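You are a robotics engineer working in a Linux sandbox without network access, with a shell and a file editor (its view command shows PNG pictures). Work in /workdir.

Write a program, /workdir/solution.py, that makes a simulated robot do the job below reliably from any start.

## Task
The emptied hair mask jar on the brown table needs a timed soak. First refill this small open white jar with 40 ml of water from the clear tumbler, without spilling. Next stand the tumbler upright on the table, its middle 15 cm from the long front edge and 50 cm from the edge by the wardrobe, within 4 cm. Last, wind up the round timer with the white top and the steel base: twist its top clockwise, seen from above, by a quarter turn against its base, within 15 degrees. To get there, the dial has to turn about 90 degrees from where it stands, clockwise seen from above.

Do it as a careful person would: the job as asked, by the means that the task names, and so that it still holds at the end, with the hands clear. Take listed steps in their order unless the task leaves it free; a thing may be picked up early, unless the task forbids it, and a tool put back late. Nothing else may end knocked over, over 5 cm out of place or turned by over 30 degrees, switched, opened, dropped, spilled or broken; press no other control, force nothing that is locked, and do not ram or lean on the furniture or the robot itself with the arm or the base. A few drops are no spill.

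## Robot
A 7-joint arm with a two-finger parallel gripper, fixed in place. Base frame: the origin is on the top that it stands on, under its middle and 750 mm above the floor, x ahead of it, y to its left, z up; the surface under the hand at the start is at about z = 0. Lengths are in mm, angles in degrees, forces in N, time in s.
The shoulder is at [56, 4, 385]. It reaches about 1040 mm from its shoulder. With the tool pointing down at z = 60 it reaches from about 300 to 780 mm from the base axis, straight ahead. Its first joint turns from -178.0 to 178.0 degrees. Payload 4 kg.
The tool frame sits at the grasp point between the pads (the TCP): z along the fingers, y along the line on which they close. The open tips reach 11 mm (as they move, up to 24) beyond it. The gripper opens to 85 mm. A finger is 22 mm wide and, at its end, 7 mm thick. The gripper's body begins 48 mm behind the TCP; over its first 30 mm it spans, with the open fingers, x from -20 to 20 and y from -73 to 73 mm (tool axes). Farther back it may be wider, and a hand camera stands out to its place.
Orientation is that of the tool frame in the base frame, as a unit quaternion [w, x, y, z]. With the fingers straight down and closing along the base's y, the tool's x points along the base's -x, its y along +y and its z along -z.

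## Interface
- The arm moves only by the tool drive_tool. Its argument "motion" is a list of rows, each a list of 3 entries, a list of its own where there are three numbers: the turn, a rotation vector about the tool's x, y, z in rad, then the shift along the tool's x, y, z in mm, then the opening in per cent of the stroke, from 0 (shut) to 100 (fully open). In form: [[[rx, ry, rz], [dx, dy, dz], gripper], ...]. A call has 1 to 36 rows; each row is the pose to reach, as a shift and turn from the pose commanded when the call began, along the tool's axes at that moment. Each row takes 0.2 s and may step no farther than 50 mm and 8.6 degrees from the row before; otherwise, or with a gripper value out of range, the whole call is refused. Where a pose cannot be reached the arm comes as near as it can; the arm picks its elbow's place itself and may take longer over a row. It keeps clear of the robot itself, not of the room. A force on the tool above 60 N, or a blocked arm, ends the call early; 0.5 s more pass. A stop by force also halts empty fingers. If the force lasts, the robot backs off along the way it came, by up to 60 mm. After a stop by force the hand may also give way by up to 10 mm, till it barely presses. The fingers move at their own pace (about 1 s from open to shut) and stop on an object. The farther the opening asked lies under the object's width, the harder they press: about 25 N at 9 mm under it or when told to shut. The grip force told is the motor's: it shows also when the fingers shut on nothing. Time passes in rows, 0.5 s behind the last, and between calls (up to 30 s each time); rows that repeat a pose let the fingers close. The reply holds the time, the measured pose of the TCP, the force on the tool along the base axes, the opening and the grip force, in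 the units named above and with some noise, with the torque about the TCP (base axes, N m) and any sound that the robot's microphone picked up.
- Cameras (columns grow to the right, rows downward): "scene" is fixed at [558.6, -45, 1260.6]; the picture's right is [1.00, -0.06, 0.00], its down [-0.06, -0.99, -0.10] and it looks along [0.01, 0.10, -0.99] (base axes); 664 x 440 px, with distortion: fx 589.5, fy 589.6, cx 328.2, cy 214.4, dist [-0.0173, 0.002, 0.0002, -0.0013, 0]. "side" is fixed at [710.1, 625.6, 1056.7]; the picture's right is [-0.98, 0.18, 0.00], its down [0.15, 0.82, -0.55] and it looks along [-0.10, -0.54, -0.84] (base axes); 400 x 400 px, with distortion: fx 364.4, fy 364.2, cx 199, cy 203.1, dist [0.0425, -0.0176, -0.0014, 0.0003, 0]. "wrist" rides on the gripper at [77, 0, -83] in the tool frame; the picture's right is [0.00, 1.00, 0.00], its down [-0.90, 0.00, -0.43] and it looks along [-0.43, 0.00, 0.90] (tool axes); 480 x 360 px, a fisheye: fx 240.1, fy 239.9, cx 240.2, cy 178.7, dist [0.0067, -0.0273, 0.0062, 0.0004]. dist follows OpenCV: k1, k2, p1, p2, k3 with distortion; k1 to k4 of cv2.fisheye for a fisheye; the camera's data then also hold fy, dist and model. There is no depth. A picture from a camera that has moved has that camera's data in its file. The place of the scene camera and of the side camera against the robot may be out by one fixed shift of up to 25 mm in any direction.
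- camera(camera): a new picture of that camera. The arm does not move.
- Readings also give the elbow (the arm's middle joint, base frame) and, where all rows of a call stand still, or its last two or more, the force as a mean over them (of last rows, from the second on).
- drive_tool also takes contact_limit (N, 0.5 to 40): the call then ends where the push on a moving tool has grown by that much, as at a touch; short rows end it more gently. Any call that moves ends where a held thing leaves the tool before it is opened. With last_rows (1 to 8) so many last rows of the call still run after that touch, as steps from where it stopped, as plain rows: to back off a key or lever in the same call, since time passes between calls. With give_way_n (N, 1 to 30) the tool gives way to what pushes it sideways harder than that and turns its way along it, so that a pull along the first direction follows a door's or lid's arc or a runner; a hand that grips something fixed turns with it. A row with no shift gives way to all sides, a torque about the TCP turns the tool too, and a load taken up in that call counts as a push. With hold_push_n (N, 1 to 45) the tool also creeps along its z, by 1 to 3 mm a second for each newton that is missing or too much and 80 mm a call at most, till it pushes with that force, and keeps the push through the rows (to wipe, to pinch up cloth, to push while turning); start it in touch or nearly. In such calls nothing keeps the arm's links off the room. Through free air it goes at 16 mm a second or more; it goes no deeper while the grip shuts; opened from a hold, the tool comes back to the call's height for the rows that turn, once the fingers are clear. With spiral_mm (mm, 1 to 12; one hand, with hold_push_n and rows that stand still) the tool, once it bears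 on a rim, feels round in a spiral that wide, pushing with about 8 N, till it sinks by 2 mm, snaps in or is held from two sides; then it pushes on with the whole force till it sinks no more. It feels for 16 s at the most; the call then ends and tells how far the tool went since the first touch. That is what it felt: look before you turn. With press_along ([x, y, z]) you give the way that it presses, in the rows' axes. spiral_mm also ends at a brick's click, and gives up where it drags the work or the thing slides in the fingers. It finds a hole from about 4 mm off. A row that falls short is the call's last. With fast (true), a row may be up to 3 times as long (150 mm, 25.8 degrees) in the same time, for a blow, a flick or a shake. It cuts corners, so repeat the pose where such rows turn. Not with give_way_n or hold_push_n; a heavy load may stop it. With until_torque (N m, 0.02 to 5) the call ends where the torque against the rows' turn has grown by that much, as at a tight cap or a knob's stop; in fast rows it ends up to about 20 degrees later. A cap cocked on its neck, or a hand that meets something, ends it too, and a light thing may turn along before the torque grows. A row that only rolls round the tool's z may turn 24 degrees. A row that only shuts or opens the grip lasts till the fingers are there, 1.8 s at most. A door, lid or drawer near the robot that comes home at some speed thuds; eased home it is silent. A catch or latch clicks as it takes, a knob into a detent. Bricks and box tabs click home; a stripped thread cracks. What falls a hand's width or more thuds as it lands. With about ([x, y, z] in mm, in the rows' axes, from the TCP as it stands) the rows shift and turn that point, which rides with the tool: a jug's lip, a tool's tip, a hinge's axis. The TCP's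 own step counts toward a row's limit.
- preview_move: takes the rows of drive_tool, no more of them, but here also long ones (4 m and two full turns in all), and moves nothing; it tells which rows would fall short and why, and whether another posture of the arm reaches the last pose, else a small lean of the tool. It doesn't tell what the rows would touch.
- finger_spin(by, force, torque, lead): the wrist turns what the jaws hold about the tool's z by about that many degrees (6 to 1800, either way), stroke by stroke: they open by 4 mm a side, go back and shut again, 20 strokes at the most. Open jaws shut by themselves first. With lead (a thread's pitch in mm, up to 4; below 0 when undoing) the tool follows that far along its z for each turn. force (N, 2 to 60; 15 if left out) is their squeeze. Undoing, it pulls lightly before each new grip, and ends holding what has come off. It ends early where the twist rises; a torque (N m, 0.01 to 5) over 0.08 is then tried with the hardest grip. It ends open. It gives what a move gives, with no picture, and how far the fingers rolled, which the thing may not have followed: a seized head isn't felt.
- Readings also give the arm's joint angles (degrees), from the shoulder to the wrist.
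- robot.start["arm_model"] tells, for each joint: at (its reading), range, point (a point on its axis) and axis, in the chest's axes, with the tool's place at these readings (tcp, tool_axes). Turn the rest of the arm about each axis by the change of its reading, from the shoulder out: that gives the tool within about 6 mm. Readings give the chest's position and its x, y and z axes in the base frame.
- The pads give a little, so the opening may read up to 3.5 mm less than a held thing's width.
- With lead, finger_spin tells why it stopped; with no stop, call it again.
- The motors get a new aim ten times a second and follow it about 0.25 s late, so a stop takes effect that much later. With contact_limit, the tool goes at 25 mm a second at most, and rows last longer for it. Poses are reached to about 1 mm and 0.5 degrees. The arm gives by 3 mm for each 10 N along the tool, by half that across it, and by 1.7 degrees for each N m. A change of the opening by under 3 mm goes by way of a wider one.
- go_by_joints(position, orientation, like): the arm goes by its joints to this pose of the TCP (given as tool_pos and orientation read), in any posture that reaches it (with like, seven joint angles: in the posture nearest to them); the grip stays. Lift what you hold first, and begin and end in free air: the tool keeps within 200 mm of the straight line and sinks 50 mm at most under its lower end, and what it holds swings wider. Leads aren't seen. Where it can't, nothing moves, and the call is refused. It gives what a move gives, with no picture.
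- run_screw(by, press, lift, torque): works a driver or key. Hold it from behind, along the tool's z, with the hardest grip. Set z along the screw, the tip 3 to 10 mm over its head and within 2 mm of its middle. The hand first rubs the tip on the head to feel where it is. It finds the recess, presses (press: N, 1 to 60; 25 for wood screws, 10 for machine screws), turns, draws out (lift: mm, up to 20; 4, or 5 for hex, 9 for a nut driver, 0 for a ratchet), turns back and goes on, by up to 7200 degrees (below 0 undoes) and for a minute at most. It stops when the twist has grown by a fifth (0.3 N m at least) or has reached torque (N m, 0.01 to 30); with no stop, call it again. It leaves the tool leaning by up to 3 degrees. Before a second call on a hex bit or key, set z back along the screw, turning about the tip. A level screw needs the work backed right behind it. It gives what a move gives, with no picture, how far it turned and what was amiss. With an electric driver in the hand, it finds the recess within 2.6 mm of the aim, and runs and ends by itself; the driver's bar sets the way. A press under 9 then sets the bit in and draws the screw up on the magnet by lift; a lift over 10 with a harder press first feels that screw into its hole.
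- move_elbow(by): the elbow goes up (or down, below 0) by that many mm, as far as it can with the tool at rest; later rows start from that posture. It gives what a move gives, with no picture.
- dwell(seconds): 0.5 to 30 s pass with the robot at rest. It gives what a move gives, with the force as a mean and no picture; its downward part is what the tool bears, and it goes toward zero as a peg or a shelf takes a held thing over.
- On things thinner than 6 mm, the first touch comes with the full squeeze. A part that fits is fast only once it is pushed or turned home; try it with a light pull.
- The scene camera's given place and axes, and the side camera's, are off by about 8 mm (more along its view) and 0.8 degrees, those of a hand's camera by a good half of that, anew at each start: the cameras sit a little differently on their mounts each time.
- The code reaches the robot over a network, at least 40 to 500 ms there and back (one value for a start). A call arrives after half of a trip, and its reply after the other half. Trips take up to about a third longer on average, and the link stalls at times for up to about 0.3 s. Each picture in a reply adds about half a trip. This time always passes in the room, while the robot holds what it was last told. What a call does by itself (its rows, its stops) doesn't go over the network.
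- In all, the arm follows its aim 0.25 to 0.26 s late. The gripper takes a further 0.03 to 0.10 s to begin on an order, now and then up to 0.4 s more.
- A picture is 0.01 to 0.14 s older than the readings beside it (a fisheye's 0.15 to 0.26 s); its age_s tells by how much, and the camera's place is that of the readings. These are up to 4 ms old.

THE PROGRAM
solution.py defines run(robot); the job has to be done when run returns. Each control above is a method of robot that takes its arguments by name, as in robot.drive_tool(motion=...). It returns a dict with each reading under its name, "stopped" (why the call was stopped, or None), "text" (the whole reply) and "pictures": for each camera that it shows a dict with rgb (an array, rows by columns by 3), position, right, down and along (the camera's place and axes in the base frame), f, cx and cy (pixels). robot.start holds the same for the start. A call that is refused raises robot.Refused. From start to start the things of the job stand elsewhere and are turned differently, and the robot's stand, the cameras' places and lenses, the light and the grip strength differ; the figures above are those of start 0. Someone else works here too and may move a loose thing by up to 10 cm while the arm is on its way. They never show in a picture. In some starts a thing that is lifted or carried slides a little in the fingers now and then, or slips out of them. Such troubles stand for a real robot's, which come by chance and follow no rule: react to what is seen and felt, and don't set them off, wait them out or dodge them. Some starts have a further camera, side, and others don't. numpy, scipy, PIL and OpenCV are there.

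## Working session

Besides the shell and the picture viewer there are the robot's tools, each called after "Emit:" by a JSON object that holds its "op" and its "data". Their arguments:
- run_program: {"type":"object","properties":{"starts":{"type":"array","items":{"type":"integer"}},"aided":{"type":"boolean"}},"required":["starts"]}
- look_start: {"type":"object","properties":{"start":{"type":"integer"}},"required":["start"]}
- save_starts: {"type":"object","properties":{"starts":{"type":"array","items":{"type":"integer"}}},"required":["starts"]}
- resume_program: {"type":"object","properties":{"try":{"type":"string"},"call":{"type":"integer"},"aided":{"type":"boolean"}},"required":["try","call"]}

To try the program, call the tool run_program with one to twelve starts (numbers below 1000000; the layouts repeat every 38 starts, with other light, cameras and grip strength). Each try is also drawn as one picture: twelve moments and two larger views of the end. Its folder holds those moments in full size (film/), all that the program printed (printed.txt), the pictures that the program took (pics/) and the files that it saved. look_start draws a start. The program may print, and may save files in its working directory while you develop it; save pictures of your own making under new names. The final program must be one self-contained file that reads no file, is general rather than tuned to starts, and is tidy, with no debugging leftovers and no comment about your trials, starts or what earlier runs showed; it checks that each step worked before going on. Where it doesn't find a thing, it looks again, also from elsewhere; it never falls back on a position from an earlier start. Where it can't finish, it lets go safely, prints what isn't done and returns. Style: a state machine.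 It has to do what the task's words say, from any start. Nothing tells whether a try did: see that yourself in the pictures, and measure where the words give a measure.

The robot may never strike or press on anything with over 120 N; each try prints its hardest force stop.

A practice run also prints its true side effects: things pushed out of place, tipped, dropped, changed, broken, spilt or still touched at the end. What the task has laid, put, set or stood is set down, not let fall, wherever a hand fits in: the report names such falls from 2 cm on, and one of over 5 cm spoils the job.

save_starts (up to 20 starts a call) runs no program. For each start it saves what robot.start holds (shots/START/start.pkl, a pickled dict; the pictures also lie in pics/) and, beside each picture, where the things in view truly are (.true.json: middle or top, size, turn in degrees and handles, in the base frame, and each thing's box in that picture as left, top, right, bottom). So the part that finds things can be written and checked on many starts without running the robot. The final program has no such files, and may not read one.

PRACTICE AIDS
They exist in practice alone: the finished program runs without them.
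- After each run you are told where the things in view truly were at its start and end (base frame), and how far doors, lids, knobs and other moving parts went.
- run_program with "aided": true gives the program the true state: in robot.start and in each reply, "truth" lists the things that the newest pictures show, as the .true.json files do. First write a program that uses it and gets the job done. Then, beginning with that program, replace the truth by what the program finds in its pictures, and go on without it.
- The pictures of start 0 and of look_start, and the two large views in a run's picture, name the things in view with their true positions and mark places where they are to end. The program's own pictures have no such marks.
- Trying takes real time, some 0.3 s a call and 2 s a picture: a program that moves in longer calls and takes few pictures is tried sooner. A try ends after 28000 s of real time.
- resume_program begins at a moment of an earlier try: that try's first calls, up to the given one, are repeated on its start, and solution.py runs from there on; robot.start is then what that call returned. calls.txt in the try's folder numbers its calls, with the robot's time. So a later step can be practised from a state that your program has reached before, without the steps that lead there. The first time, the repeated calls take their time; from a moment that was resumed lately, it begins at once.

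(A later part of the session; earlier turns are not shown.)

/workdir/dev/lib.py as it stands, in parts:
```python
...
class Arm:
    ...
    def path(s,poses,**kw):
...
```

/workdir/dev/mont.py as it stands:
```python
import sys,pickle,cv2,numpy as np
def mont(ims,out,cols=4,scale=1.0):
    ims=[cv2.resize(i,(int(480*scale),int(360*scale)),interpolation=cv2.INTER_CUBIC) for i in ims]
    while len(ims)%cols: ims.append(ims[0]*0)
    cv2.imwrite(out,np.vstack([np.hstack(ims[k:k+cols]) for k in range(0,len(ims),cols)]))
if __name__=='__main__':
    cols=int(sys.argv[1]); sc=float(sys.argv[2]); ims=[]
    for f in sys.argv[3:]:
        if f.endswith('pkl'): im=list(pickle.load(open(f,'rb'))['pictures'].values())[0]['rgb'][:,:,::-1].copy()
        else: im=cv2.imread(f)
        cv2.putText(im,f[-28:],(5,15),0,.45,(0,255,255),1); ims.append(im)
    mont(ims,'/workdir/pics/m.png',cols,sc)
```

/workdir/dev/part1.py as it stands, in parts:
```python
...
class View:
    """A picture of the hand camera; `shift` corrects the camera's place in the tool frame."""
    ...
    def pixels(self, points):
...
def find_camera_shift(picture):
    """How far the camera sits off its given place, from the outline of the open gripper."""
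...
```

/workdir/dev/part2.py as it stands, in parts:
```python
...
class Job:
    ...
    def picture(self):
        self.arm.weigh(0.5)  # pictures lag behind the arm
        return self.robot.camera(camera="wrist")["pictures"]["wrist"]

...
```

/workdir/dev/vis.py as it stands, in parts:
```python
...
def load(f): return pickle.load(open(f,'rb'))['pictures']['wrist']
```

```bash
cd /workdir; for s in 2 3 4; do echo == $s; grep -v "recover/\|give_up/" runs/006_start$s/printed.txt | grep -v "^[0-9]* [a-z_]*/" | cut -c1-150; done; python dev/mont.py 2 1.5 runs/006_start1/pics/003_wrist.png runs/006_start1/pics/027_wrist.png runs/006_start1/pics/076_wrist.png runs/006_start4/pics/003_wrist.png; ls runs/006_start1/pics runs/006_start3/pics runs/006_start4/pics | grep png
```

```text
== 2
VARIANT LIP_PAST_MIDDLE,POUR_SPEED,POUR_HEAD,POUR_ROWS,RETURN_SPEED=-4,25,12,3,40
3 PIC ['measure_table'] real 2 [('tumb', [470.0, 70.0, 46.0], 0, 0.0), ('hair', [522.0, -20.0, 25.0], 0, -4.0), ('dial', [770.0, -10.0, 103.0], 0.0, N
6 PIC ['measure_table'] real 3 [('tumb', [470.0, 70.0, 46.0], 0, 0.0), ('hair', [522.0, -20.0, 25.0], 0, -4.0), ('dial', [770.0, -10.0, 103.0], 0.0, N
   fit find_camera_shift [-5.2 -0.6 -2.4] 0.73
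   fit find_edge [147.    0.2] 0.87
   fit find_edge [684.8   0. ] 0.81
   fit find_tumbler [470.6  71.7  92.5] 0.5
   fit find_jar [523.3 -18.7   0. ] 0.83
   fit find_dial [764.9 -11.2 101.2] 0.9
10 PIC ['reach_for_tumbler'] real 3 [('tumb', [470.0, 70.0, 46.0], 0, 0.0), ('hair', [522.0, -20.0, 25.0], 0, -4.0), ('dial', [770.0, -10.0, 103.0], 0
   fit find_tumbler [470.8  69.   92.5] 0.72
13 PIC ['reach_for_tumbler'] real 1 [('tumb', [470.0, 70.0, 46.0], 0, 0.0), ('hair', [522.0, -20.0, 25.0], 0, -4.0), ('dial', [770.0, -10.0, 103.0], 0
   fit find_tumbler [471.   69.5  92.5] 0.46
18 PIC ['grasp_tumbler'] real 1 [('tumb', [471.0, 70.0, 46.0], 0, 1.0), ('hair', [522.0, -20.0, 25.0], 0, -4.0), ('dial', [770.0, -10.0, 103.0], 0.0, 
   fit seen_in [ 43.9  -0.9 -13.7   0.    0. ] 0.57
24 PIC ['gauge_water'] real 2 [('tumb', [500.0, 68.0, 66.0], 0, -9.0), ('hair', [522.0, -20.0, 25.0], 0, -4.0), ('dial', [770.0, -10.0, 103.0], 0.0, N
   fit seen_in [ 42.   -0.8 -12.5  -3.5  -1.6] 0.52
   fit water_in [42.] 0.16
gauge_water: the water level doesn't show
recover: the table doesn't bear the tumbler
recover: the table doesn't bear the tumbler
recover: the table doesn't bear the tumbler
recover: the table doesn't bear the tumbler
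recover: the table doesn't bear the tumbler
recover: the table doesn't bear the tumbler
recover: the table doesn't bear the tumbler
Not done: refill the jar; stand the tumbler at its place; wind up the timer
goal [375.2   2.5   0. ] front (array([ 560.4, -147. ,    0. ]), np.float64(-89.84375)) water None None side -1
                                                                                                                                                      
== 3
VARIANT LIP_PAST_MIDDLE,POUR_SPEED,POUR_HEAD,POUR_ROWS,RETURN_SPEED=4,25,8,6,40
3 PIC ['measure_table'] real 3 [('tumb', [556.0, -37.0, 46.0], 0, 127.0), ('hair', [537.0, 92.0, 25.0], 0, 156.0), ('dial', [770.0, 40.0, 103.0], 0.0,
6 PIC ['measure_table'] real 2 [('tumb', [556.0, -37.0, 46.0], 0, 127.0), ('hair', [537.0, 92.0, 25.0], 0, 156.0), ('dial', [770.0, 40.0, 103.0], 0.0,
   fit find_camera_shift [-7.1  3.3  4.6] 0.68
   fit find_edge [98.  -0.6] 0.89
   fit find_edge [683.5   0. ] 0.83
   fit find_tumbler [558.4 -36.   92.5] 0.31
   fit find_jar [541.8  93.6   0. ] 0.76
   fit find_dial [768.4  33.8 101.2] 0.89
9 PIC ['reach_for_tumbler'] real 2 [('tumb', [556.0, -37.0, 46.0], 0, 127.0), ('hair', [537.0, 92.0, 25.0], 0, 156.0), ('dial', [770.0, 40.0, 103.0], 
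   fit find_tumbler [557.6 -38.2  92.5] 0.47
12 PIC ['reach_for_tumbler'] real 1 [('tumb', [556.0, -37.0, 46.0], 0, 127.0), ('hair', [537.0, 92.0, 25.0], 0, 156.0), ('dial', [770.0, 40.0, 103.0],
   fit find_tumbler [556.8 -38.4  92.5] 0.43
17 PIC ['grasp_tumbler'] real 1 [('tumb', [558.0, -37.0, 46.0], 0, 125.0), ('hair', [537.0, 92.0, 25.0], 0, 156.0), ('dial', [770.0, 40.0, 103.0], 0.0
   fit seen_in [ 42.1   0.1 -10.7   0.    0. ] 0.55
23 PIC ['gauge_water'] real 1 [('tumb', [527.0, 4.0, 67.0], 0, 145.0), ('hair', [537.0, 92.0, 25.0], 0, 156.0), ('dial', [770.0, 40.0, 103.0], 0.0, No
   fit seen_in [ 41.4   0.1 -10.   -0.2  -2.4] 0.55
   fit water_in [34.5] 0.46
26 PIC ['aim_at_jar'] real 2 [('tumb', [523.0, -6.0, 84.0], 52, 155.0), ('hair', [537.0, 92.0, 25.0], 0, 156.0), ('dial', [770.0, 40.0, 103.0], 0.0, N
   fit seen_in [42.3  0.3 -9.9  1.  -5.1] 0.61
   fit find_jar [539.6  92.8   0. ] 0.73
35 PIC ['gauge_water'] real 2 [('tumb', [523.0, -2.0, 68.0], 5, 146.0), ('hair', [537.0, 92.0, 25.0], 0, 156.0), ('dial', [770.0, 40.0, 103.0], 0.0, N
   fit seen_in [ 42.3   1.3 -11.1   0.4   5.1] 0.5
   fit water_in [19.2] 0.41
56 ml have been poured.
38 PIC ['place_tumbler'] real 1 [('tumb', [376.0, 53.0, 67.0], 1, 166.0), ('hair', [537.0, 92.0, 25.0], 0, 156.0), ('dial', [770.0, 40.0, 103.0], 0.0,
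   fit seen_in [ 41.8   0.4 -11.   -1.2  -1. ] 0.66
48 PIC ['place_tumbler'] real 1 [('tumb', [377.0, 54.0, 46.0], 0, 166.0), ('hair', [537.0, 92.0, 25.0], 0, 156.0), ('dial', [770.0, 40.0, 103.0], 0.0,
   fit find_tumbler [377.9  54.7  92.5] 0.6
PUDDLE
51 PIC ['place_tumbler'] real 1 [('tumb', [377.0, 54.0, 46.0], 0, 166.0), ('hair', [537.0, 92.0, 25.0], 0, 156.0), ('dial', [770.0, 40.0, 103.0], 0.0,
55 PIC ['find_things'] real 1 [('tumb', [377.0, 54.0, 46.0], 0, 166.0), ('hair', [537.0, 92.0, 25.0], 0, 156.0), ('dial', [770.0, 40.0, 103.0], 0.0, N
   fit find_tumbler [381.4  56.9  92.5] 0.34
   fit find_jar [541.8  93.8   0. ] 0.76
   fit find_dial [768.1  33.8 102.1] 0.89
58 PIC ['wind_timer'] real 1 [('tumb', [377.0, 54.0, 46.0], 0, 166.0), ('hair', [537.0, 92.0, 25.0], 0, 156.0), ('dial', [770.0, 40.0, 103.0], 0.0, No
61 PIC ['wind_timer'] real 1 [('tumb', [377.0, 54.0, 46.0], 0, 166.0), ('hair', [537.0, 92.0, 25.0], 0, 156.0), ('dial', [770.0, 40.0, 103.0], 0.0, No
   fit refine_dial [771.6  39.6  91.5] 0.85
69 PIC ['wind_timer'] real 1 [('tumb', [377.0, 54.0, 46.0], 0, 166.0), ('hair', [537.0, 92.0, 25.0], 0, 156.0), ('dial', [773.0, 39.0, 103.0], 88.7, N
72 PIC ['wind_timer'] real 1 [('tumb', [377.0, 54.0, 46.0], 0, 166.0), ('hair', [537.0, 92.0, 25.0], 0, 156.0), ('dial', [773.0, 39.0, 103.0], 88.0, N
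   fit refine_dial [774.   36.7  93.6] 0.86
92.16286690949592 91.0 270.0 266.0
The job is done.
goal [377.1  54.    0. ] front (array([558.9, -98. ,   0. ]), np.float64(-90.625)) water 83.31058365313217 27.30712683456873 side 1
                                                                                                                                                      
== 4
VARIANT LIP_PAST_MIDDLE,POUR_SPEED,POUR_HEAD,POUR_ROWS,RETURN_SPEED=6,8,8,2,40
3 PIC ['measure_table'] real 2 [('tumb', [510.0, -53.0, 46.0], 0, -173.0), ('hair', [559.0, 52.0, 25.0], 0, 93.0), ('dial', [770.0, -10.0, 103.0], 0.0
6 PIC ['measure_table'] real 2 [('tumb', [510.0, -53.0, 46.0], 0, -173.0), ('hair', [559.0, 52.0, 25.0], 0, 93.0), ('dial', [770.0, -10.0, 103.0], 0.0
   fit find_camera_shift [-3.6  2.8  3.1] 0.77
   fit find_edge [146.8  -0.5] 0.85
   fit find_edge [692.6   0. ] 0.81
   fit find_tumbler [509.2 -49.7  92.5] 0.4
   fit find_jar [558.9  54.5   0. ] 0.79
   fit find_dial [765.6 -12.5  97. ] 0.92
9 PIC ['reach_for_tumbler'] real 2 [('tumb', [510.0, -53.0, 46.0], 0, -173.0), ('hair', [559.0, 52.0, 25.0], 0, 93.0), ('dial', [770.0, -10.0, 103.0],
   fit find_tumbler [509.7 -52.4  92.5] 0.71
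12 PIC ['reach_for_tumbler'] real 2 [('tumb', [510.0, -53.0, 46.0], 0, -173.0), ('hair', [559.0, 52.0, 25.0], 0, 93.0), ('dial', [770.0, -10.0, 103.0]
   fit find_tumbler [509.2 -53.1  92.5] 0.45
17 PIC ['grasp_tumbler'] real 2 [('tumb', [509.0, -52.0, 46.0], 0, -173.0), ('hair', [559.0, 52.0, 25.0], 0, 93.0), ('dial', [770.0, -10.0, 103.0], 0.
   fit seen_in [ 44.5  -0.2 -12.8   0.    0. ] 0.43
23 PIC ['gauge_water'] real 2 [('tumb', [536.0, -31.0, 63.0], 0, -163.0), ('hair', [559.0, 52.0, 25.0], 0, 93.0), ('dial', [770.0, -10.0, 103.0], 0.0,
   fit seen_in [40.7 -0.2 -8.3  0.1 -3.1] 0.58
   fit water_in [33.8] 0.5
26 PIC ['aim_at_jar'] real 2 [('tumb', [533.0, -45.0, 88.0], 55, -176.0), ('hair', [559.0, 52.0, 25.0], 0, 93.0), ('dial', [770.0, -10.0, 103.0], 0.0,
   fit seen_in [42.9  1.3 -9.   1.   0.5] 0.61
   fit find_jar [560.3  52.3   0. ] 0.81
35 PIC ['gauge_water'] real 2 [('tumb', [535.0, -39.0, 66.0], 3, -163.0), ('hair', [559.0, 52.0, 25.0], 0, 93.0), ('dial', [770.0, -10.0, 103.0], 0.0,
   fit seen_in [41.1  0.6 -9.1  1.2  2. ] 0.52
   fit water_in [19.] 0.61
55 ml have been poured.
38 PIC ['place_tumbler'] real 2 [('tumb', [369.0, 5.0, 68.0], 2, -148.0), ('hair', [559.0, 52.0, 25.0], 0, 93.0), ('dial', [770.0, -10.0, 103.0], 0.0,
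   fit seen_in [41.6  0.8 -9.6 -1.8  0. ] 0.65
place_tumbler: the table doesn't bear the tumbler
57 PIC ['find_things'] real 1 [('tumb', [365.0, 4.0, 46.0], 0, -146.0), ('hair', [559.0, 52.0, 25.0], 0, 93.0), ('dial', [770.0, -10.0, 103.0], 0.0, N
   fit find_tumbler [364.2   8.   92.5] 0.43
   fit find_jar [559.3  54.6   0. ] 0.78
   fit find_dial [765.8 -12.7  96.9] 0.92
61 PIC ['reach_for_tumbler'] real 1 [('tumb', [365.0, 4.0, 46.0], 0, -146.0), ('hair', [559.0, 52.0, 25.0], 0, 93.0), ('dial', [770.0, -10.0, 103.0], 
   fit find_tumbler [364.8   3.9  92.5] 0.73
64 PIC ['reach_for_tumbler'] real 1 [('tumb', [365.0, 4.0, 46.0], 0, -146.0), ('hair', [559.0, 52.0, 25.0], 0, 93.0), ('dial', [770.0, -10.0, 103.0], 
   fit find_tumbler [363.8   4.1  92.5] 0.61
69 PIC ['grasp_tumbler'] real 1 [('tumb', [363.0, 3.0, 46.0], 0, -146.0), ('hair', [559.0, 52.0, 25.0], 0, 93.0), ('dial', [770.0, -10.0, 103.0], 0.0,
   fit seen_in [ 42.6   0.6 -12.    0.    0. ] 0.65
74 PIC ['place_tumbler'] real 1 [('tumb', [368.0, 5.0, 67.0], 0, -146.0), ('hair', [559.0, 52.0, 25.0], 0, 93.0), ('dial', [770.0, -10.0, 103.0], 0.0,
   fit seen_in [ 42.3   0.8 -11.5   0.5  -0.8] 0.68
place_tumbler: the table doesn't bear the tumbler
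96 PIC ['find_things'] real 1 [('tumb', [369.0, 4.0, 46.0], 0, -147.0), ('hair', [559.0, 52.0, 25.0], 0, 93.0), ('dial', [770.0, -10.0, 103.0], 0.0, N
   fit find_tumbler [368.    8.9  92.5] 0.47
   fit find_jar [559.   54.6   0. ] 0.79
   fit find_dial [766.4 -11.9  95.6] 0.92
100 PIC ['reach_for_tumbler'] real 1 [('tumb', [369.0, 4.0, 46.0], 0, -147.0), ('hair', [559.0, 52.0, 25.0], 0, 93.0), ('dial', [770.0, -10.0, 103.0],
   fit find_tumbler [368.3   3.7  92.5] 0.71
103 PIC ['reach_for_tumbler'] real 1 [('tumb', [369.0, 4.0, 46.0], 0, -147.0), ('hair', [559.0, 52.0, 25.0], 0, 93.0), ('dial', [770.0, -10.0, 103.0],
   fit find_tumbler [367.2   4.6  92.5] 0.58
108 PIC ['grasp_tumbler'] real 1 [('tumb', [368.0, 4.0, 46.0], 0, -147.0), ('hair', [559.0, 52.0, 25.0], 0, 93.0), ('dial', [770.0, -10.0, 103.0], 0.0
   fit seen_in [ 42.2   0.8 -12.1   0.    0. ] 0.63
113 PIC ['place_tumbler'] real 1 [('tumb', [368.0, 5.0, 67.0], 0, -147.0), ('hair', [559.0, 52.0, 25.0], 0, 93.0), ('dial', [770.0, -10.0, 103.0], 0.0
   fit seen_in [ 41.1   1.2 -12.1   0.8  -4.5] 0.67
place_tumbler: the table doesn't bear the tumbler
recover: the table doesn't bear the tumbler
recover: the table doesn't bear the tumbler
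recover: the table doesn't bear the tumbler
154 PIC ['find_things'] real 1 [('tumb', [367.0, 6.0, 46.0], 0, -147.0), ('hair', [559.0, 52.0, 25.0], 0, 93.0), ('dial', [770.0, -10.0, 103.0], 0.0, 
   fit find_tumbler [366.5  11.5  92.5] 0.46
   fit find_jar [559.5  54.7   0. ] 0.78
   fit find_dial [766.1 -12.3  96.5] 0.92
158 PIC ['reach_for_tumbler'] real 1 [('tumb', [367.0, 6.0, 46.0], 0, -147.0), ('hair', [559.0, 52.0, 25.0], 0, 93.0), ('dial', [770.0, -10.0, 103.0],
   fit find_tumbler [367.1   5.7  92.5] 0.7
161 PIC ['reach_for_tumbler'] real 1 [('tumb', [367.0, 6.0, 46.0], 0, -147.0), ('hair', [559.0, 52.0, 25.0], 0, 93.0), ('dial', [770.0, -10.0, 103.0],
   fit find_tumbler [366.    5.9  92.5] 0.59
166 PIC ['grasp_tumbler'] real 1 [('tumb', [367.0, 6.0, 46.0], 0, -147.0), ('hair', [559.0, 52.0, 25.0], 0, 93.0), ('dial', [770.0, -10.0, 103.0], 0.0
   fit seen_in [ 41.3   0.8 -12.2   0.    0. ] 0.65
171 PIC ['place_tumbler'] real 1 [('tumb', [369.0, 4.0, 66.0], 0, -147.0), ('hair', [559.0, 52.0, 25.0], 0, 93.0), ('dial', [770.0, -10.0, 103.0], 0.0
   fit seen_in [ 40.4   1.3 -11.6   1.1  -2.2] 0.68
place_tumbler: the table doesn't bear the tumbler
recover: the table doesn't bear the tumbler
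give_up: the table doesn't bear the tumbler
Not done: stand the tumbler at its place; wind up the timer
goal [367.4   4.9   0. ] front (array([ 558.7, -146.7,    0. ]), np.float64(-90.5)) water 80.96114415522322 26.411836739588598 side -1
                                                                                                                                                      
000_scene.png
000_side.png
000_wrist.png
004_wrist.png
007_wrist.png
013_wrist.png
017_wrist.png
023_wrist.png
031_wrist.png
035_wrist.png
072_wrist.png
077_wrist.png
081_wrist.png
088_wrist.png
095_wrist.png
099_wrist.png
000_scene.png
000_side.png
000_wrist.png
004_wrist.png
007_wrist.png
012_wrist.png
016_wrist.png
022_wrist.png
029_wrist.png
033_wrist.png
045_wrist.png
049_wrist.png
061_wrist.png
065_wrist.png
070_wrist.png
074_wrist.png
077_wrist.png
087_wrist.png
091_wrist.png
000_scene.png
000_side.png
000_wrist.png
004_wrist.png
008_wrist.png
012_wrist.png
016_wrist.png
022_wrist.png
030_wrist.png
034_wrist.png
046_wrist.png
050_wrist.png
074_wrist.png
079_wrist.png
083_wrist.png
089_wrist.png
095_wrist.png
121_wrist.png
126_wrist.png
130_wrist.png
135_wrist.png
141_wrist.png
187_wrist.png
192_wrist.png
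195_wrist.png
201_wrist.png
206_wrist.png[ WARN:0@0.013] global loadsave.cpp:275 findDecoder imread_('runs/006_start1/pics/003_wrist.png'): can't open/read file: check file path/integrity
[ WARN:0@0.013] global loadsave.cpp:275 findDecoder imread_('runs/006_start1/pics/027_wrist.png'): can't open/read file: check file path/integrity
[ WARN:0@0.013] global loadsave.cpp:275 findDecoder imread_('runs/006_start1/pics/076_wrist.png'): can't open/read file: check file path/integrity
[ WARN:0@0.014] global loadsave.cpp:275 findDecoder imread_('runs/006_start4/pics/003_wrist.png'): can't open/read file: check file path/integrity
Traceback (most recent call last):
  File "/workdir/dev/mont.py", line 12, in <module>
    mont(ims,'/workdir/pics/m.png',cols,sc)
    ~~~~^^^^^^^^^^^^^^^^^^^^^^^^^^^^^^^^^^^
  File "/workdir/dev/mont.py", line 3, in mont
    ims=[cv2.resize(i,(int(480*scale),int(360*scale)),interpolation=cv2.INTER_CUBIC) for i in ims]
         ~~~~~~~~~~^^^^^^^^^^^^^^^^^^^^^^^^^^^^^^^^^^^^^^^^^^^^^^^^^^^^^^^^^^^^^^^^^
cv2.error: OpenCV(4.12.0) /io/opencv/modules/imgproc/src/resize.cpp:4208: error: (-215:Assertion failed) !ssize.empty() in function 'resize'
```

```bash
cd /workdir; cat dev/vis.py dev/mont.py; python dev/mont.py 2 1.5 runs/006_start1/pics/004_wrist.png runs/006_start1/pics/035_wrist.png runs/006_start1/pics/099_wrist.png runs/006_start4/pics/004_wrist.png
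```

```text
import numpy as np, cv2, pickle, json, glob
from scipy.ndimage import map_coordinates, gaussian_filter
from scipy.optimize import least_squares, minimize
from lib import *
class View:
    def __init__(s,pic,p=None,R=None,shift=np.zeros(3)):
        s.pic=pic; s.rgb=pic['rgb'].astype(np.float32); s.A=np.array([pic['right'],pic['down'],pic['along']],float)
        s.p,s.R=p,R; s.o=np.array(pic['position'],float)+(R@shift if R is not None else 0)
        s.g=s.rgb.mean(2)
    def px(s,P):
        c=(np.asarray(P,float)-s.o)@s.A.T; r=np.hypot(c[...,0],c[...,1])+1e-9; t=np.arctan2(r,c[...,2]); k=s.pic['dist']
        d=t*(1+k[0]*t**2+k[1]*t**4+k[2]*t**6+k[3]*t**8)/r
        return np.stack([s.pic['f']*d*c[...,0]+s.pic['cx'],s.pic['fy']*d*c[...,1]+s.pic['cy']],-1)
    def at(s,img,uv): return map_coordinates(img,[uv[...,1],uv[...,0]],order=1,mode='nearest')
def circ(c,r,n=120):
    a=np.arange(n)*2*np.pi/n; return np.array(c)+r*np.c_[np.cos(a),np.sin(a),0*a]
def shot(i):
    s=pickle.load(open(f'/workdir/shots/{i}/start.pkl','rb')); T={}
    for f in sorted(glob.glob(f'/workdir/shots/{i}/pics/*.true.json')):
        for t in json.load(open(f))['things']: T.setdefault(t['name'],t)
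    return s,T
def draw(v,sets,box,sc):
    x0,y0,x1,y1=box
    im=cv2.resize(v.pic['rgb'][y0:y1,x0:x1,::-1].copy(),None,fx=sc,fy=sc,interpolation=cv2.INTER_CUBIC)
    for P,col in sets:
        for u,w in v.px(P): cv2.circle(im,(int(round((u-x0+.5)*sc-.5)),int(round((w-y0+.5)*sc-.5))),1,col,-1)
    return im
MOUNT=np.array([76.9,0,-83.6]); sa=0.4305; ca=np.sqrt(1-sa*sa); MA=np.array([[0,1,0],[-ca,0,-sa],[-sa,0,ca]])
def mkview(pic,shift=np.zeros(3)):
    A=np.array([pic['right'],pic['down'],pic['along']],float); R=A.T@MA; p=pic['position']-R@MOUNT
    return View(pic,p,R,np.array(shift))
def finger_pts():
    P=[];N=[]
    for sg in (-1,1):
        for a,b,n,k in (((-11,42.5,-22),(-11,42.5,9),(0,-1,0),10),((-9,42.5,11),(9,42.5,11),(0,-1,0),10),((11,43.8,11),(11,48.5,11),(0.6,0,0.8),10),((11,49.5,9.5),(11,49.5,4),(0,1,0),4)):
            P+=list(np.linspace(a,b,k)*[1,sg,1]); N+=[np.array(n)*[1,sg,1]]*k
    return np.array(P),np.array(N)
def calib(pic):
    v=mkview(pic); P,N=finger_pts(); L=gaussian_filter(v.rgb.max(2),0.7)
    def score(S,e):
        S=np.atleast_2d(S)[:,None]
        o=v.at(L,v.px(v.p+(P+e*N-S)@v.R.T)); i=v.at(L,v.px(v.p+(P-e*N-S)@v.R.T))
        return np.tanh((o-i)/60).mean(1)
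    g=np.arange(-10,10.1,1.25); G=np.stack(np.meshgrid(g,g,g),-1).reshape(-1,3)
    s=G[np.argmax(score(G,1.0))]
    r=minimize(lambda s:-score(s,0.5)[0],s,method='Nelder-Mead',options=dict(initial_simplex=s+np.vstack([np.zeros(3),np.eye(3)]),xatol=.02))
    return r.x,-r.fun
def load(f): return pickle.load(open(f,'rb'))['pictures']['wrist']
import sys,pickle,cv2,numpy as np
def mont(ims,out,cols=4,scale=1.0):
    ims=[cv2.resize(i,(int(480*scale),int(360*scale)),interpolation=cv2.INTER_CUBIC) for i in ims]
    while len(ims)%cols: ims.append(ims[0]*0)
    cv2.imwrite(out,np.vstack([np.hstack(ims[k:k+cols]) for k in range(0,len(ims),cols)]))
if __name__=='__main__':
    cols=int(sys.argv[1]); sc=float(sys.argv[2]); ims=[]
    for f in sys.argv[3:]:
        if f.endswith('pkl'): im=list(pickle.load(open(f,'rb'))['pictures'].values())[0]['rgb'][:,:,::-1].copy()
        else: im=cv2.imread(f)
        cv2.putText(im,f[-28:],(5,15),0,.45,(0,255,255),1); ims.append(im)
    mont(ims,'/workdir/pics/m.png',cols,sc)
```

View /workdir/pics/m.png

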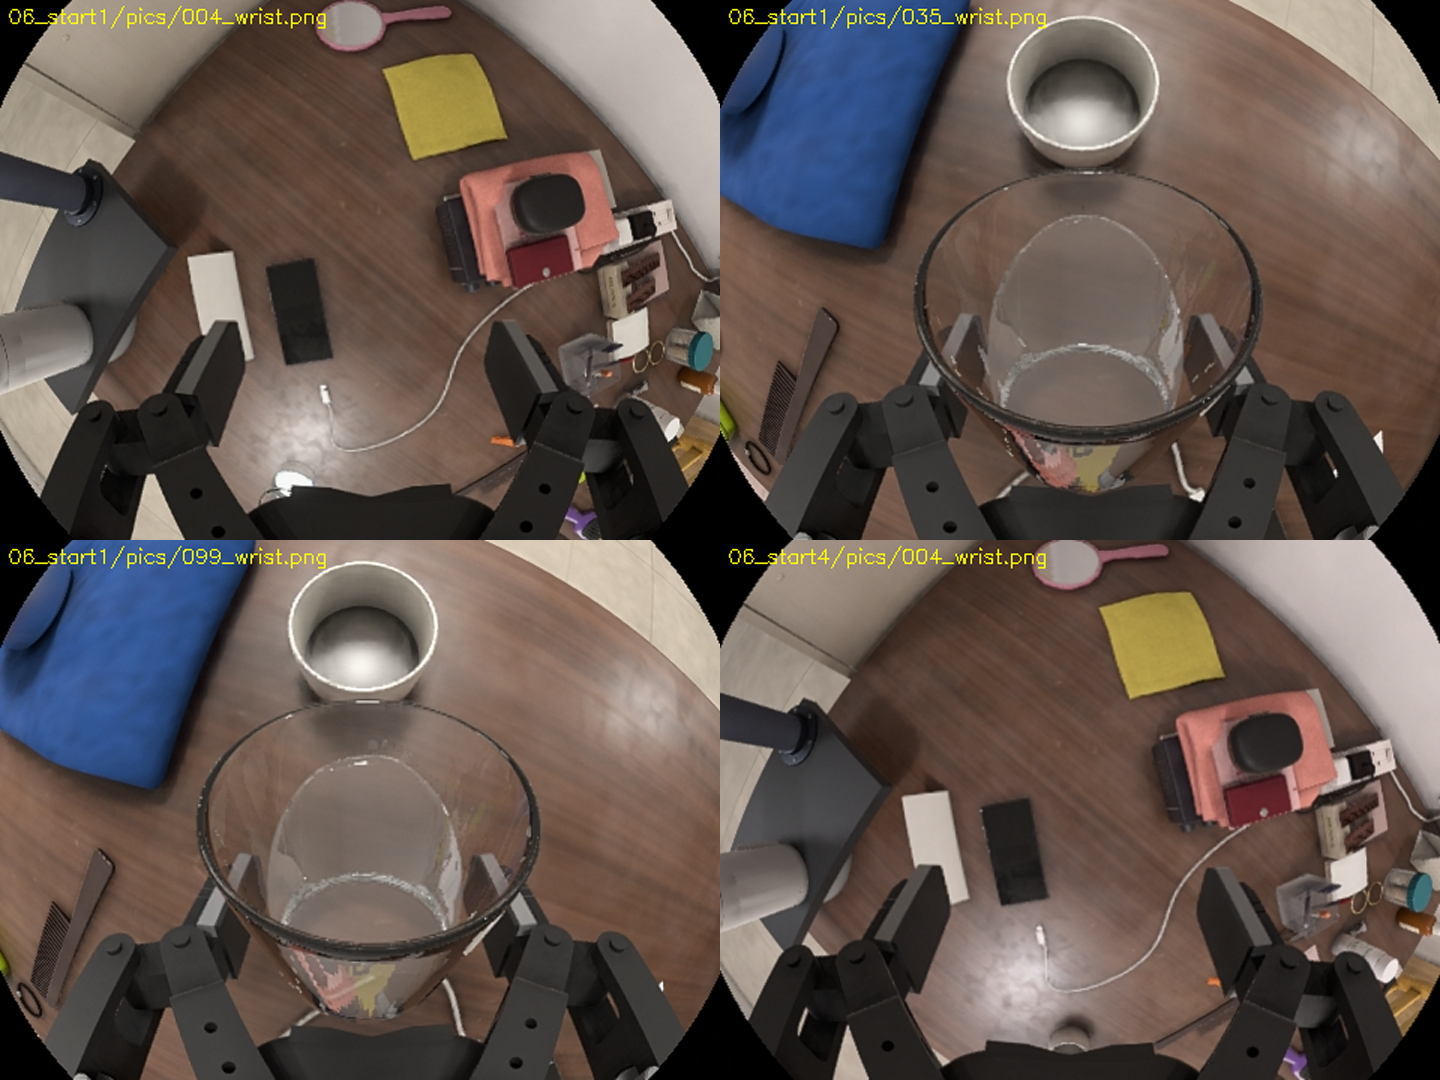

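```bash
cd /workdir; cat runs/006_start1/pics/004_wrist.json | head -c 900; echo; cat > dev/d.py <<'E'
import sys; sys.path.insert(0,'/workdir/dev')
import json,glob,pickle,cv2,numpy as np
from part1 import *
import part1
np.set_printoptions(precision=2,suppress=True,linewidth=200)
def pic(f):
    if not f.startswith('/'): f='/workdir/runs/'+f
    f=f.replace('.png','')
    d=json.load(open(f+'.json')); d=d.get('camera',d) if isinstance(d.get('camera'),dict) else d
    d['rgb']=cv2.imread(f+'.png')[:,:,::-1].copy(); return d
def pics(run): return [f for f in sorted(glob.glob(f'/workdir/runs/{run}/pics/*_wrist.png'))]
def draw(v,sets,box=(0,0,480,360),sc=2):
    x0,y0,x1,y1=box
    im=cv2.resize(v.picture['rgb'][y0:y1,x0:x1,::-1].copy(),None,fx=sc,fy=sc,interpolation=cv2.INTER_CUBIC)
    for P,col in sets:
        for u,w in v.pixels(np.asarray(P,float)).reshape(-1,2): cv2.circle(im,(int(round((u-x0+.5)*sc-.5)),int(round((w-y0+.5)*sc-.5))),1,col,-1)
    return im
def save(ims,cols,f='/workdir/pics/m.png'):
    ims=list(ims)
    while len(ims)%cols: ims.append(ims[0]*0)
    cv2.imwrite(f,np.vstack([np.hstack(ims[k:k+cols]) for k in range(0,len(ims),cols)]))
E
cat > /tmp/a.py <<'E'
from d import *
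ims=[]
for s,gx in((1,372),(2,375),(3,377),(4,367)):
    P=pics(f'006_start{s}'); sh=find_camera_shift(pic(P[2])); v=View(pic(P[1]),sh)
    y=np.arange(0,900,25.)
    ims.append(draw(v,[(np.c_[0*y-110,y,0*y],(0,255,0)),(np.c_[0*y+gx-500,y+12,0*y],(0,0,255))],(30,0,230,150),4))
save(ims,2)
E
cd dev; PYTHONPATH=. python /tmp/a.py; grep goal ../runs/005_start0/printed.txt
```

```text
{"position": [318.1, 356.7, 508.3], "right": [0.7643, 0.6449, -0.0007], "down": [0.6449, -0.7642, 0.0063], "along": [0.0035, -0.0051, -1.0], "f": 240.1, "cx": 240.2, "cy": 178.7, "fy": 239.9, "dist": [0.0067, -0.0273, 0.0062, 0.0004], "model": "fisheye", "age_s": 0.241}Traceback (most recent call last):
  File "/tmp/a.py", line 1, in <module>
    from d import *
  File "/workdir/dev/d.py", line 2, in <module>
    import json,glob,pickle,cv2,numpy as np
ModuleNotFoundError: No module named 'cv2'
```

View /workdir/pics/m.png

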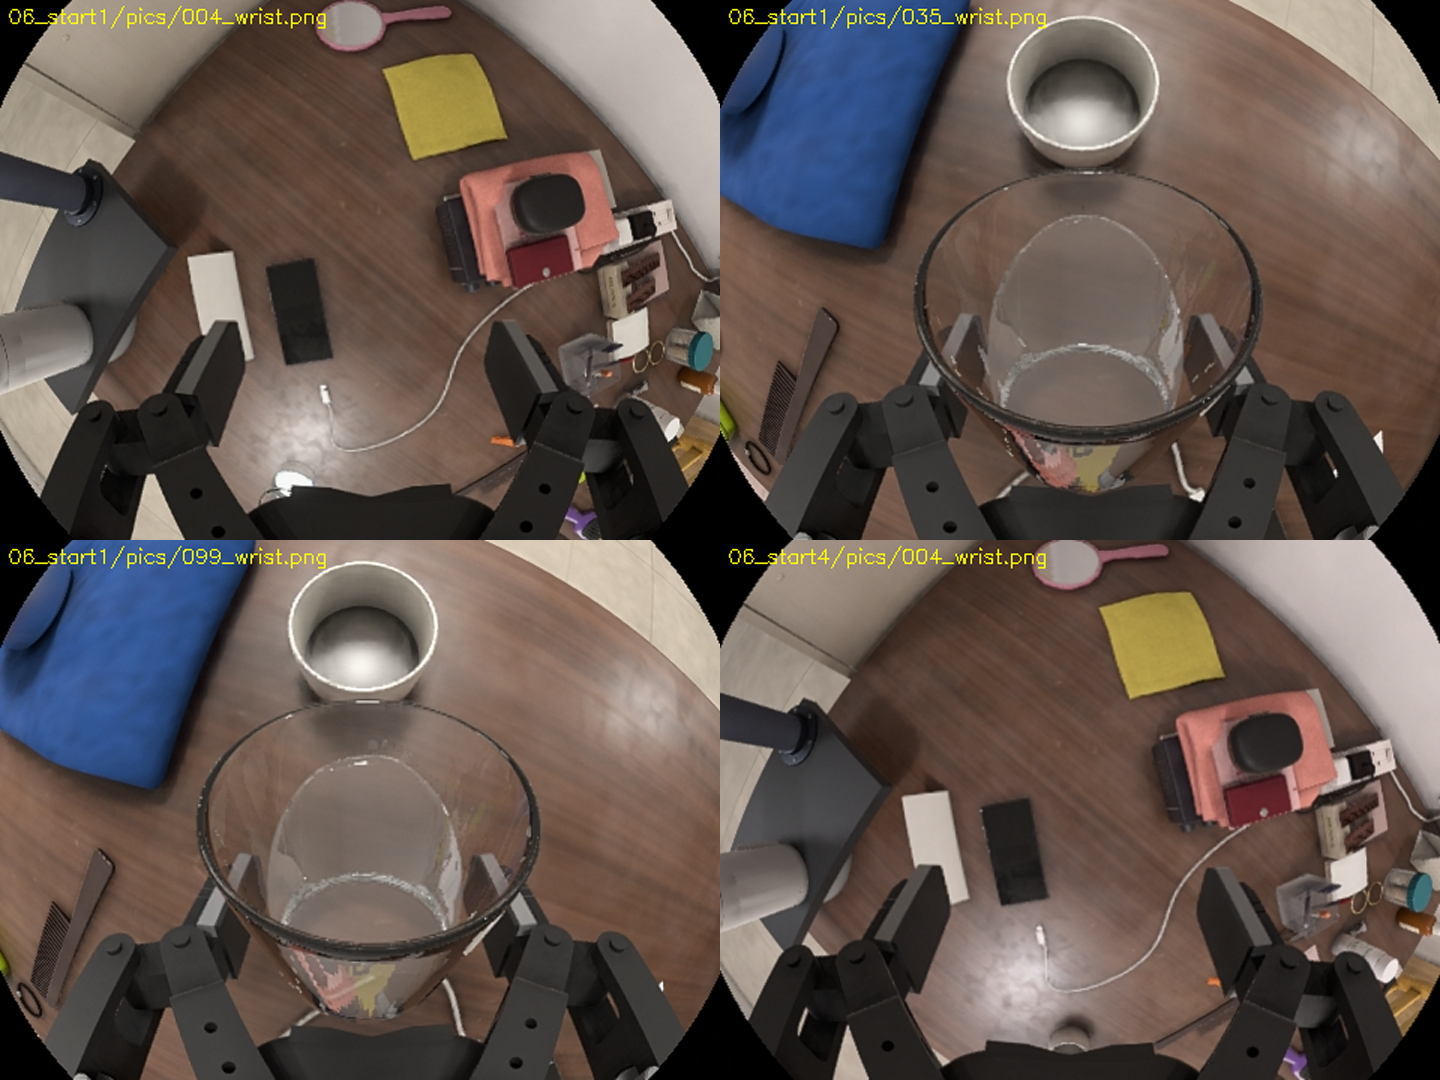

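```bash
cd /workdir/dev; cp /tmp/a.py a.py; python a.py
```

```text
(no output)
```

View /workdir/pics/m.png

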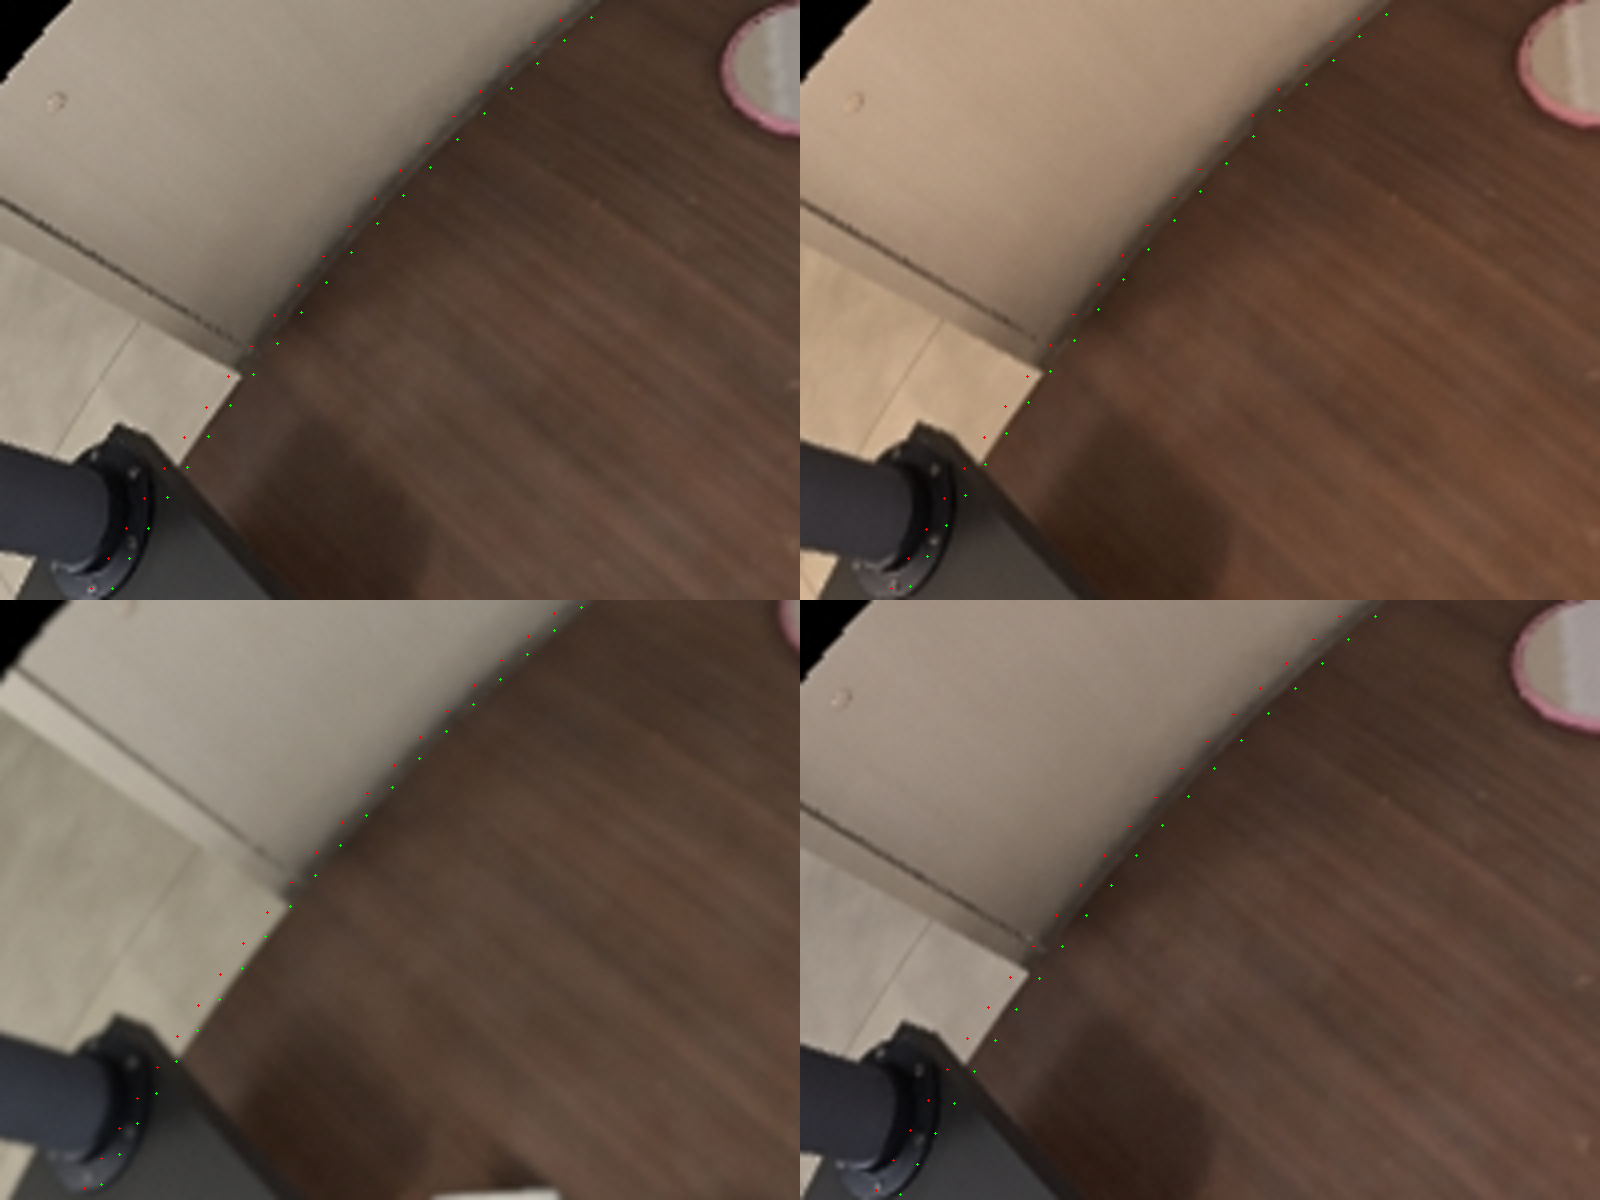

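```bash
cd /workdir; python dev/mont.py 2 1.5 runs/006_start3/pics/065_wrist.png runs/006_start3/pics/045_wrist.png runs/006_start4/pics/074_wrist.png $(ls runs/006_start2/pics/*wrist.png | sed -n 7p); sed -n '/^26 PIC/,/^38 PIC/p' runs/006_start3/printed.txt | cut -c1-130;  sed -n '/^20 /,/^38 PIC/p' runs/006_start4/printed.txt | cut -c1-130
```

```text
26 PIC ['aim_at_jar'] real 2 [('tumb', [523.0, -6.0, 84.0], 52, 155.0), ('hair', [537.0, 92.0, 25.0], 0, 156.0), ('dial', [770.0, 
   fit seen_in [42.3  0.3 -9.9  1.  -5.1] 0.61
   fit find_jar [539.6  92.8   0. ] 0.73
27 aim_at_jar/move/follow real 12 t=55.3 [530.3, 33.2, 93.9] F [0.5, -0.7, -3.5] w 76.1 40.8 q [-28, 56, -40, 102, 40, 35, 49]
28 pour/follow/drive real 19 t=59.1 [530.5, 34.3, 94.0] F [0.6, 1.0, -3.3] w 76.1 40.5 q [-27, 55, -39, 103, 40, 35, 50]
29 pour/weigh real 3 t=60.7 [529.7, 34.3, 93.5] F [-0.01, 0.04, -2.65] w 76.1 41.1 q [-27, 55, -39, 103, 40, 35, 50]
30 pour/move/follow real 5 t=62.6 [523.5, -11.8, 94.5] F [-0.2, 0.3, -3.6] w 76.1 40.8 q [-34, 55, -40, 103, 40, 36, 56]
31 pour/move/follow real 9 t=66.4 [524.0, -9.2, 69.7] F [-1.1, 0.1, -3.0] w 76.1 40.8 q [-68, 98, -67, 87, 26, 52, 100]
32 gauge_water/carry/move real 3 t=67.5 [522.5, -8.4, 70.4] F [0.0, 0.2, -2.6] w 76.1 41.5 q [-69, 99, -68, 88, 27, 52, 98]
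33 gauge_water/weigh real 3 t=69.0 [522.5, -8.1, 70.1] F [0.27, -0.1, -2.73] w 76.1 41.3 q [-69, 99, -68, 88, 27, 52, 98]
35 PIC ['gauge_water'] real 2 [('tumb', [523.0, -2.0, 68.0], 5, 146.0), ('hair', [537.0, 92.0, 25.0], 0, 156.0), ('dial', [770.0, 
   fit seen_in [ 42.3   1.3 -11.1   0.4   5.1] 0.5
   fit water_in [19.2] 0.41
56 ml have been poured.
36 place_tumbler/place_tumbler/carry real 9 t=74.6 [376.9, 47.0, 69.5] F [-0.1, -0.3, -2.9] w 76.1 40.2 q [-72, 101, -64, 99, 30, 
38 PIC ['place_tumbler'] real 1 [('tumb', [376.0, 53.0, 67.0], 1, 166.0), ('hair', [537.0, 92.0, 25.0], 0, 156.0), ('dial', [770.0
20 gauge_water/carry/move real 4 t=45.4 [535.1, -35.9, 66.0] F [-0.5, 0.6, -2.8] w 75.4 21.9 q [-73, 105, -70, 82, 24, 56, 103]
21 gauge_water/weigh real 2 t=47.2 [534.8, -36.3, 65.9] F [-0.08, 0.08, -3.31] w 75.4 22.2 q [-73, 105, -70, 82, 24, 56, 103]
23 PIC ['gauge_water'] real 2 [('tumb', [536.0, -31.0, 63.0], 0, -163.0), ('hair', [559.0, 52.0, 25.0], 0, 93.0), ('dial', [770.0,
   fit seen_in [40.7 -0.2 -8.3  0.1 -3.1] 0.58
   fit water_in [33.8] 0.5
24 aim_at_jar/move/follow real 11 t=54.0 [532.7, -45.3, 94.1] F [0.4, -1.2, -2.3] w 75.4 21.5 q [-42, 58, -44, 101, 38, 35, 57]
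26 PIC ['aim_at_jar'] real 2 [('tumb', [533.0, -45.0, 88.0], 55, -176.0), ('hair', [559.0, 52.0, 25.0], 0, 93.0), ('dial', [770.0,
   fit seen_in [42.9  1.3 -9.   1.   0.5] 0.61
   fit find_jar [560.3  52.3   0. ] 0.81
27 aim_at_jar/move/follow real 13 t=60.3 [543.3, -2.1, 93.1] F [0.9, 0.8, -3.5] w 75.4 22.2 q [-36, 58, -42, 101, 38, 34, 52]
28 pour/follow/drive real 29 t=65.9 [544.6, -3.0, 92.2] F [0.4, -0.5, -3.3] w 75.4 21.5 q [-35, 57, -41, 102, 37, 33, 53]
29 pour/weigh real 4 t=67.9 [544.6, -3.2, 92.1] F [0.1, 0.2, -2.9] w 75.4 21.7 q [-35, 57, -41, 102, 38, 33, 53]
30 pour/move/follow real 3 t=70.2 [531.8, -49.1, 93.1] F [-0.3, -0.2, -2.5] w 75.4 21.4 q [-42, 58, -42, 102, 37, 34, 58]
31 pour/move/follow real 9 t=74.2 [534.1, -43.7, 69.3] F [1.1, 0.8, -2.9] w 75.4 21.1 q [-72, 102, -69, 84, 24, 54, 102]
32 gauge_water/carry/move real 3 t=75.4 [533.5, -44.7, 69.6] F [-0.3, 0.5, -2.8] w 75.4 21.6 q [-72, 102, -69, 84, 24, 54, 102]
33 gauge_water/weigh real 2 t=77.2 [533.5, -44.6, 69.5] F [-0.14, 0.02, -2.67] w 75.4 21.3 q [-72, 102, -69, 84, 24, 54, 102]
35 PIC ['gauge_water'] real 2 [('tumb', [535.0, -39.0, 66.0], 3, -163.0), ('hair', [559.0, 52.0, 25.0], 0, 93.0), ('dial', [770.0,
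   fit seen_in [41.1  0.6 -9.1  1.2  2. ] 0.52
   fit water_in [19.] 0.61
55 ml have been poured.
36 place_tumbler/place_tumbler/carry real 8 t=83.8 [368.4, -0.5, 71.0] F [0.4, 0.0, -2.3] w 75.4 22.0 q [-83, 102, -63, 101, 30, 5
38 PIC ['place_tumbler'] real 2 [('tumb', [369.0, 5.0, 68.0], 2, -148.0), ('hair', [559.0, 52.0, 25.0], 0, 93.0), ('dial', [770.0,
```

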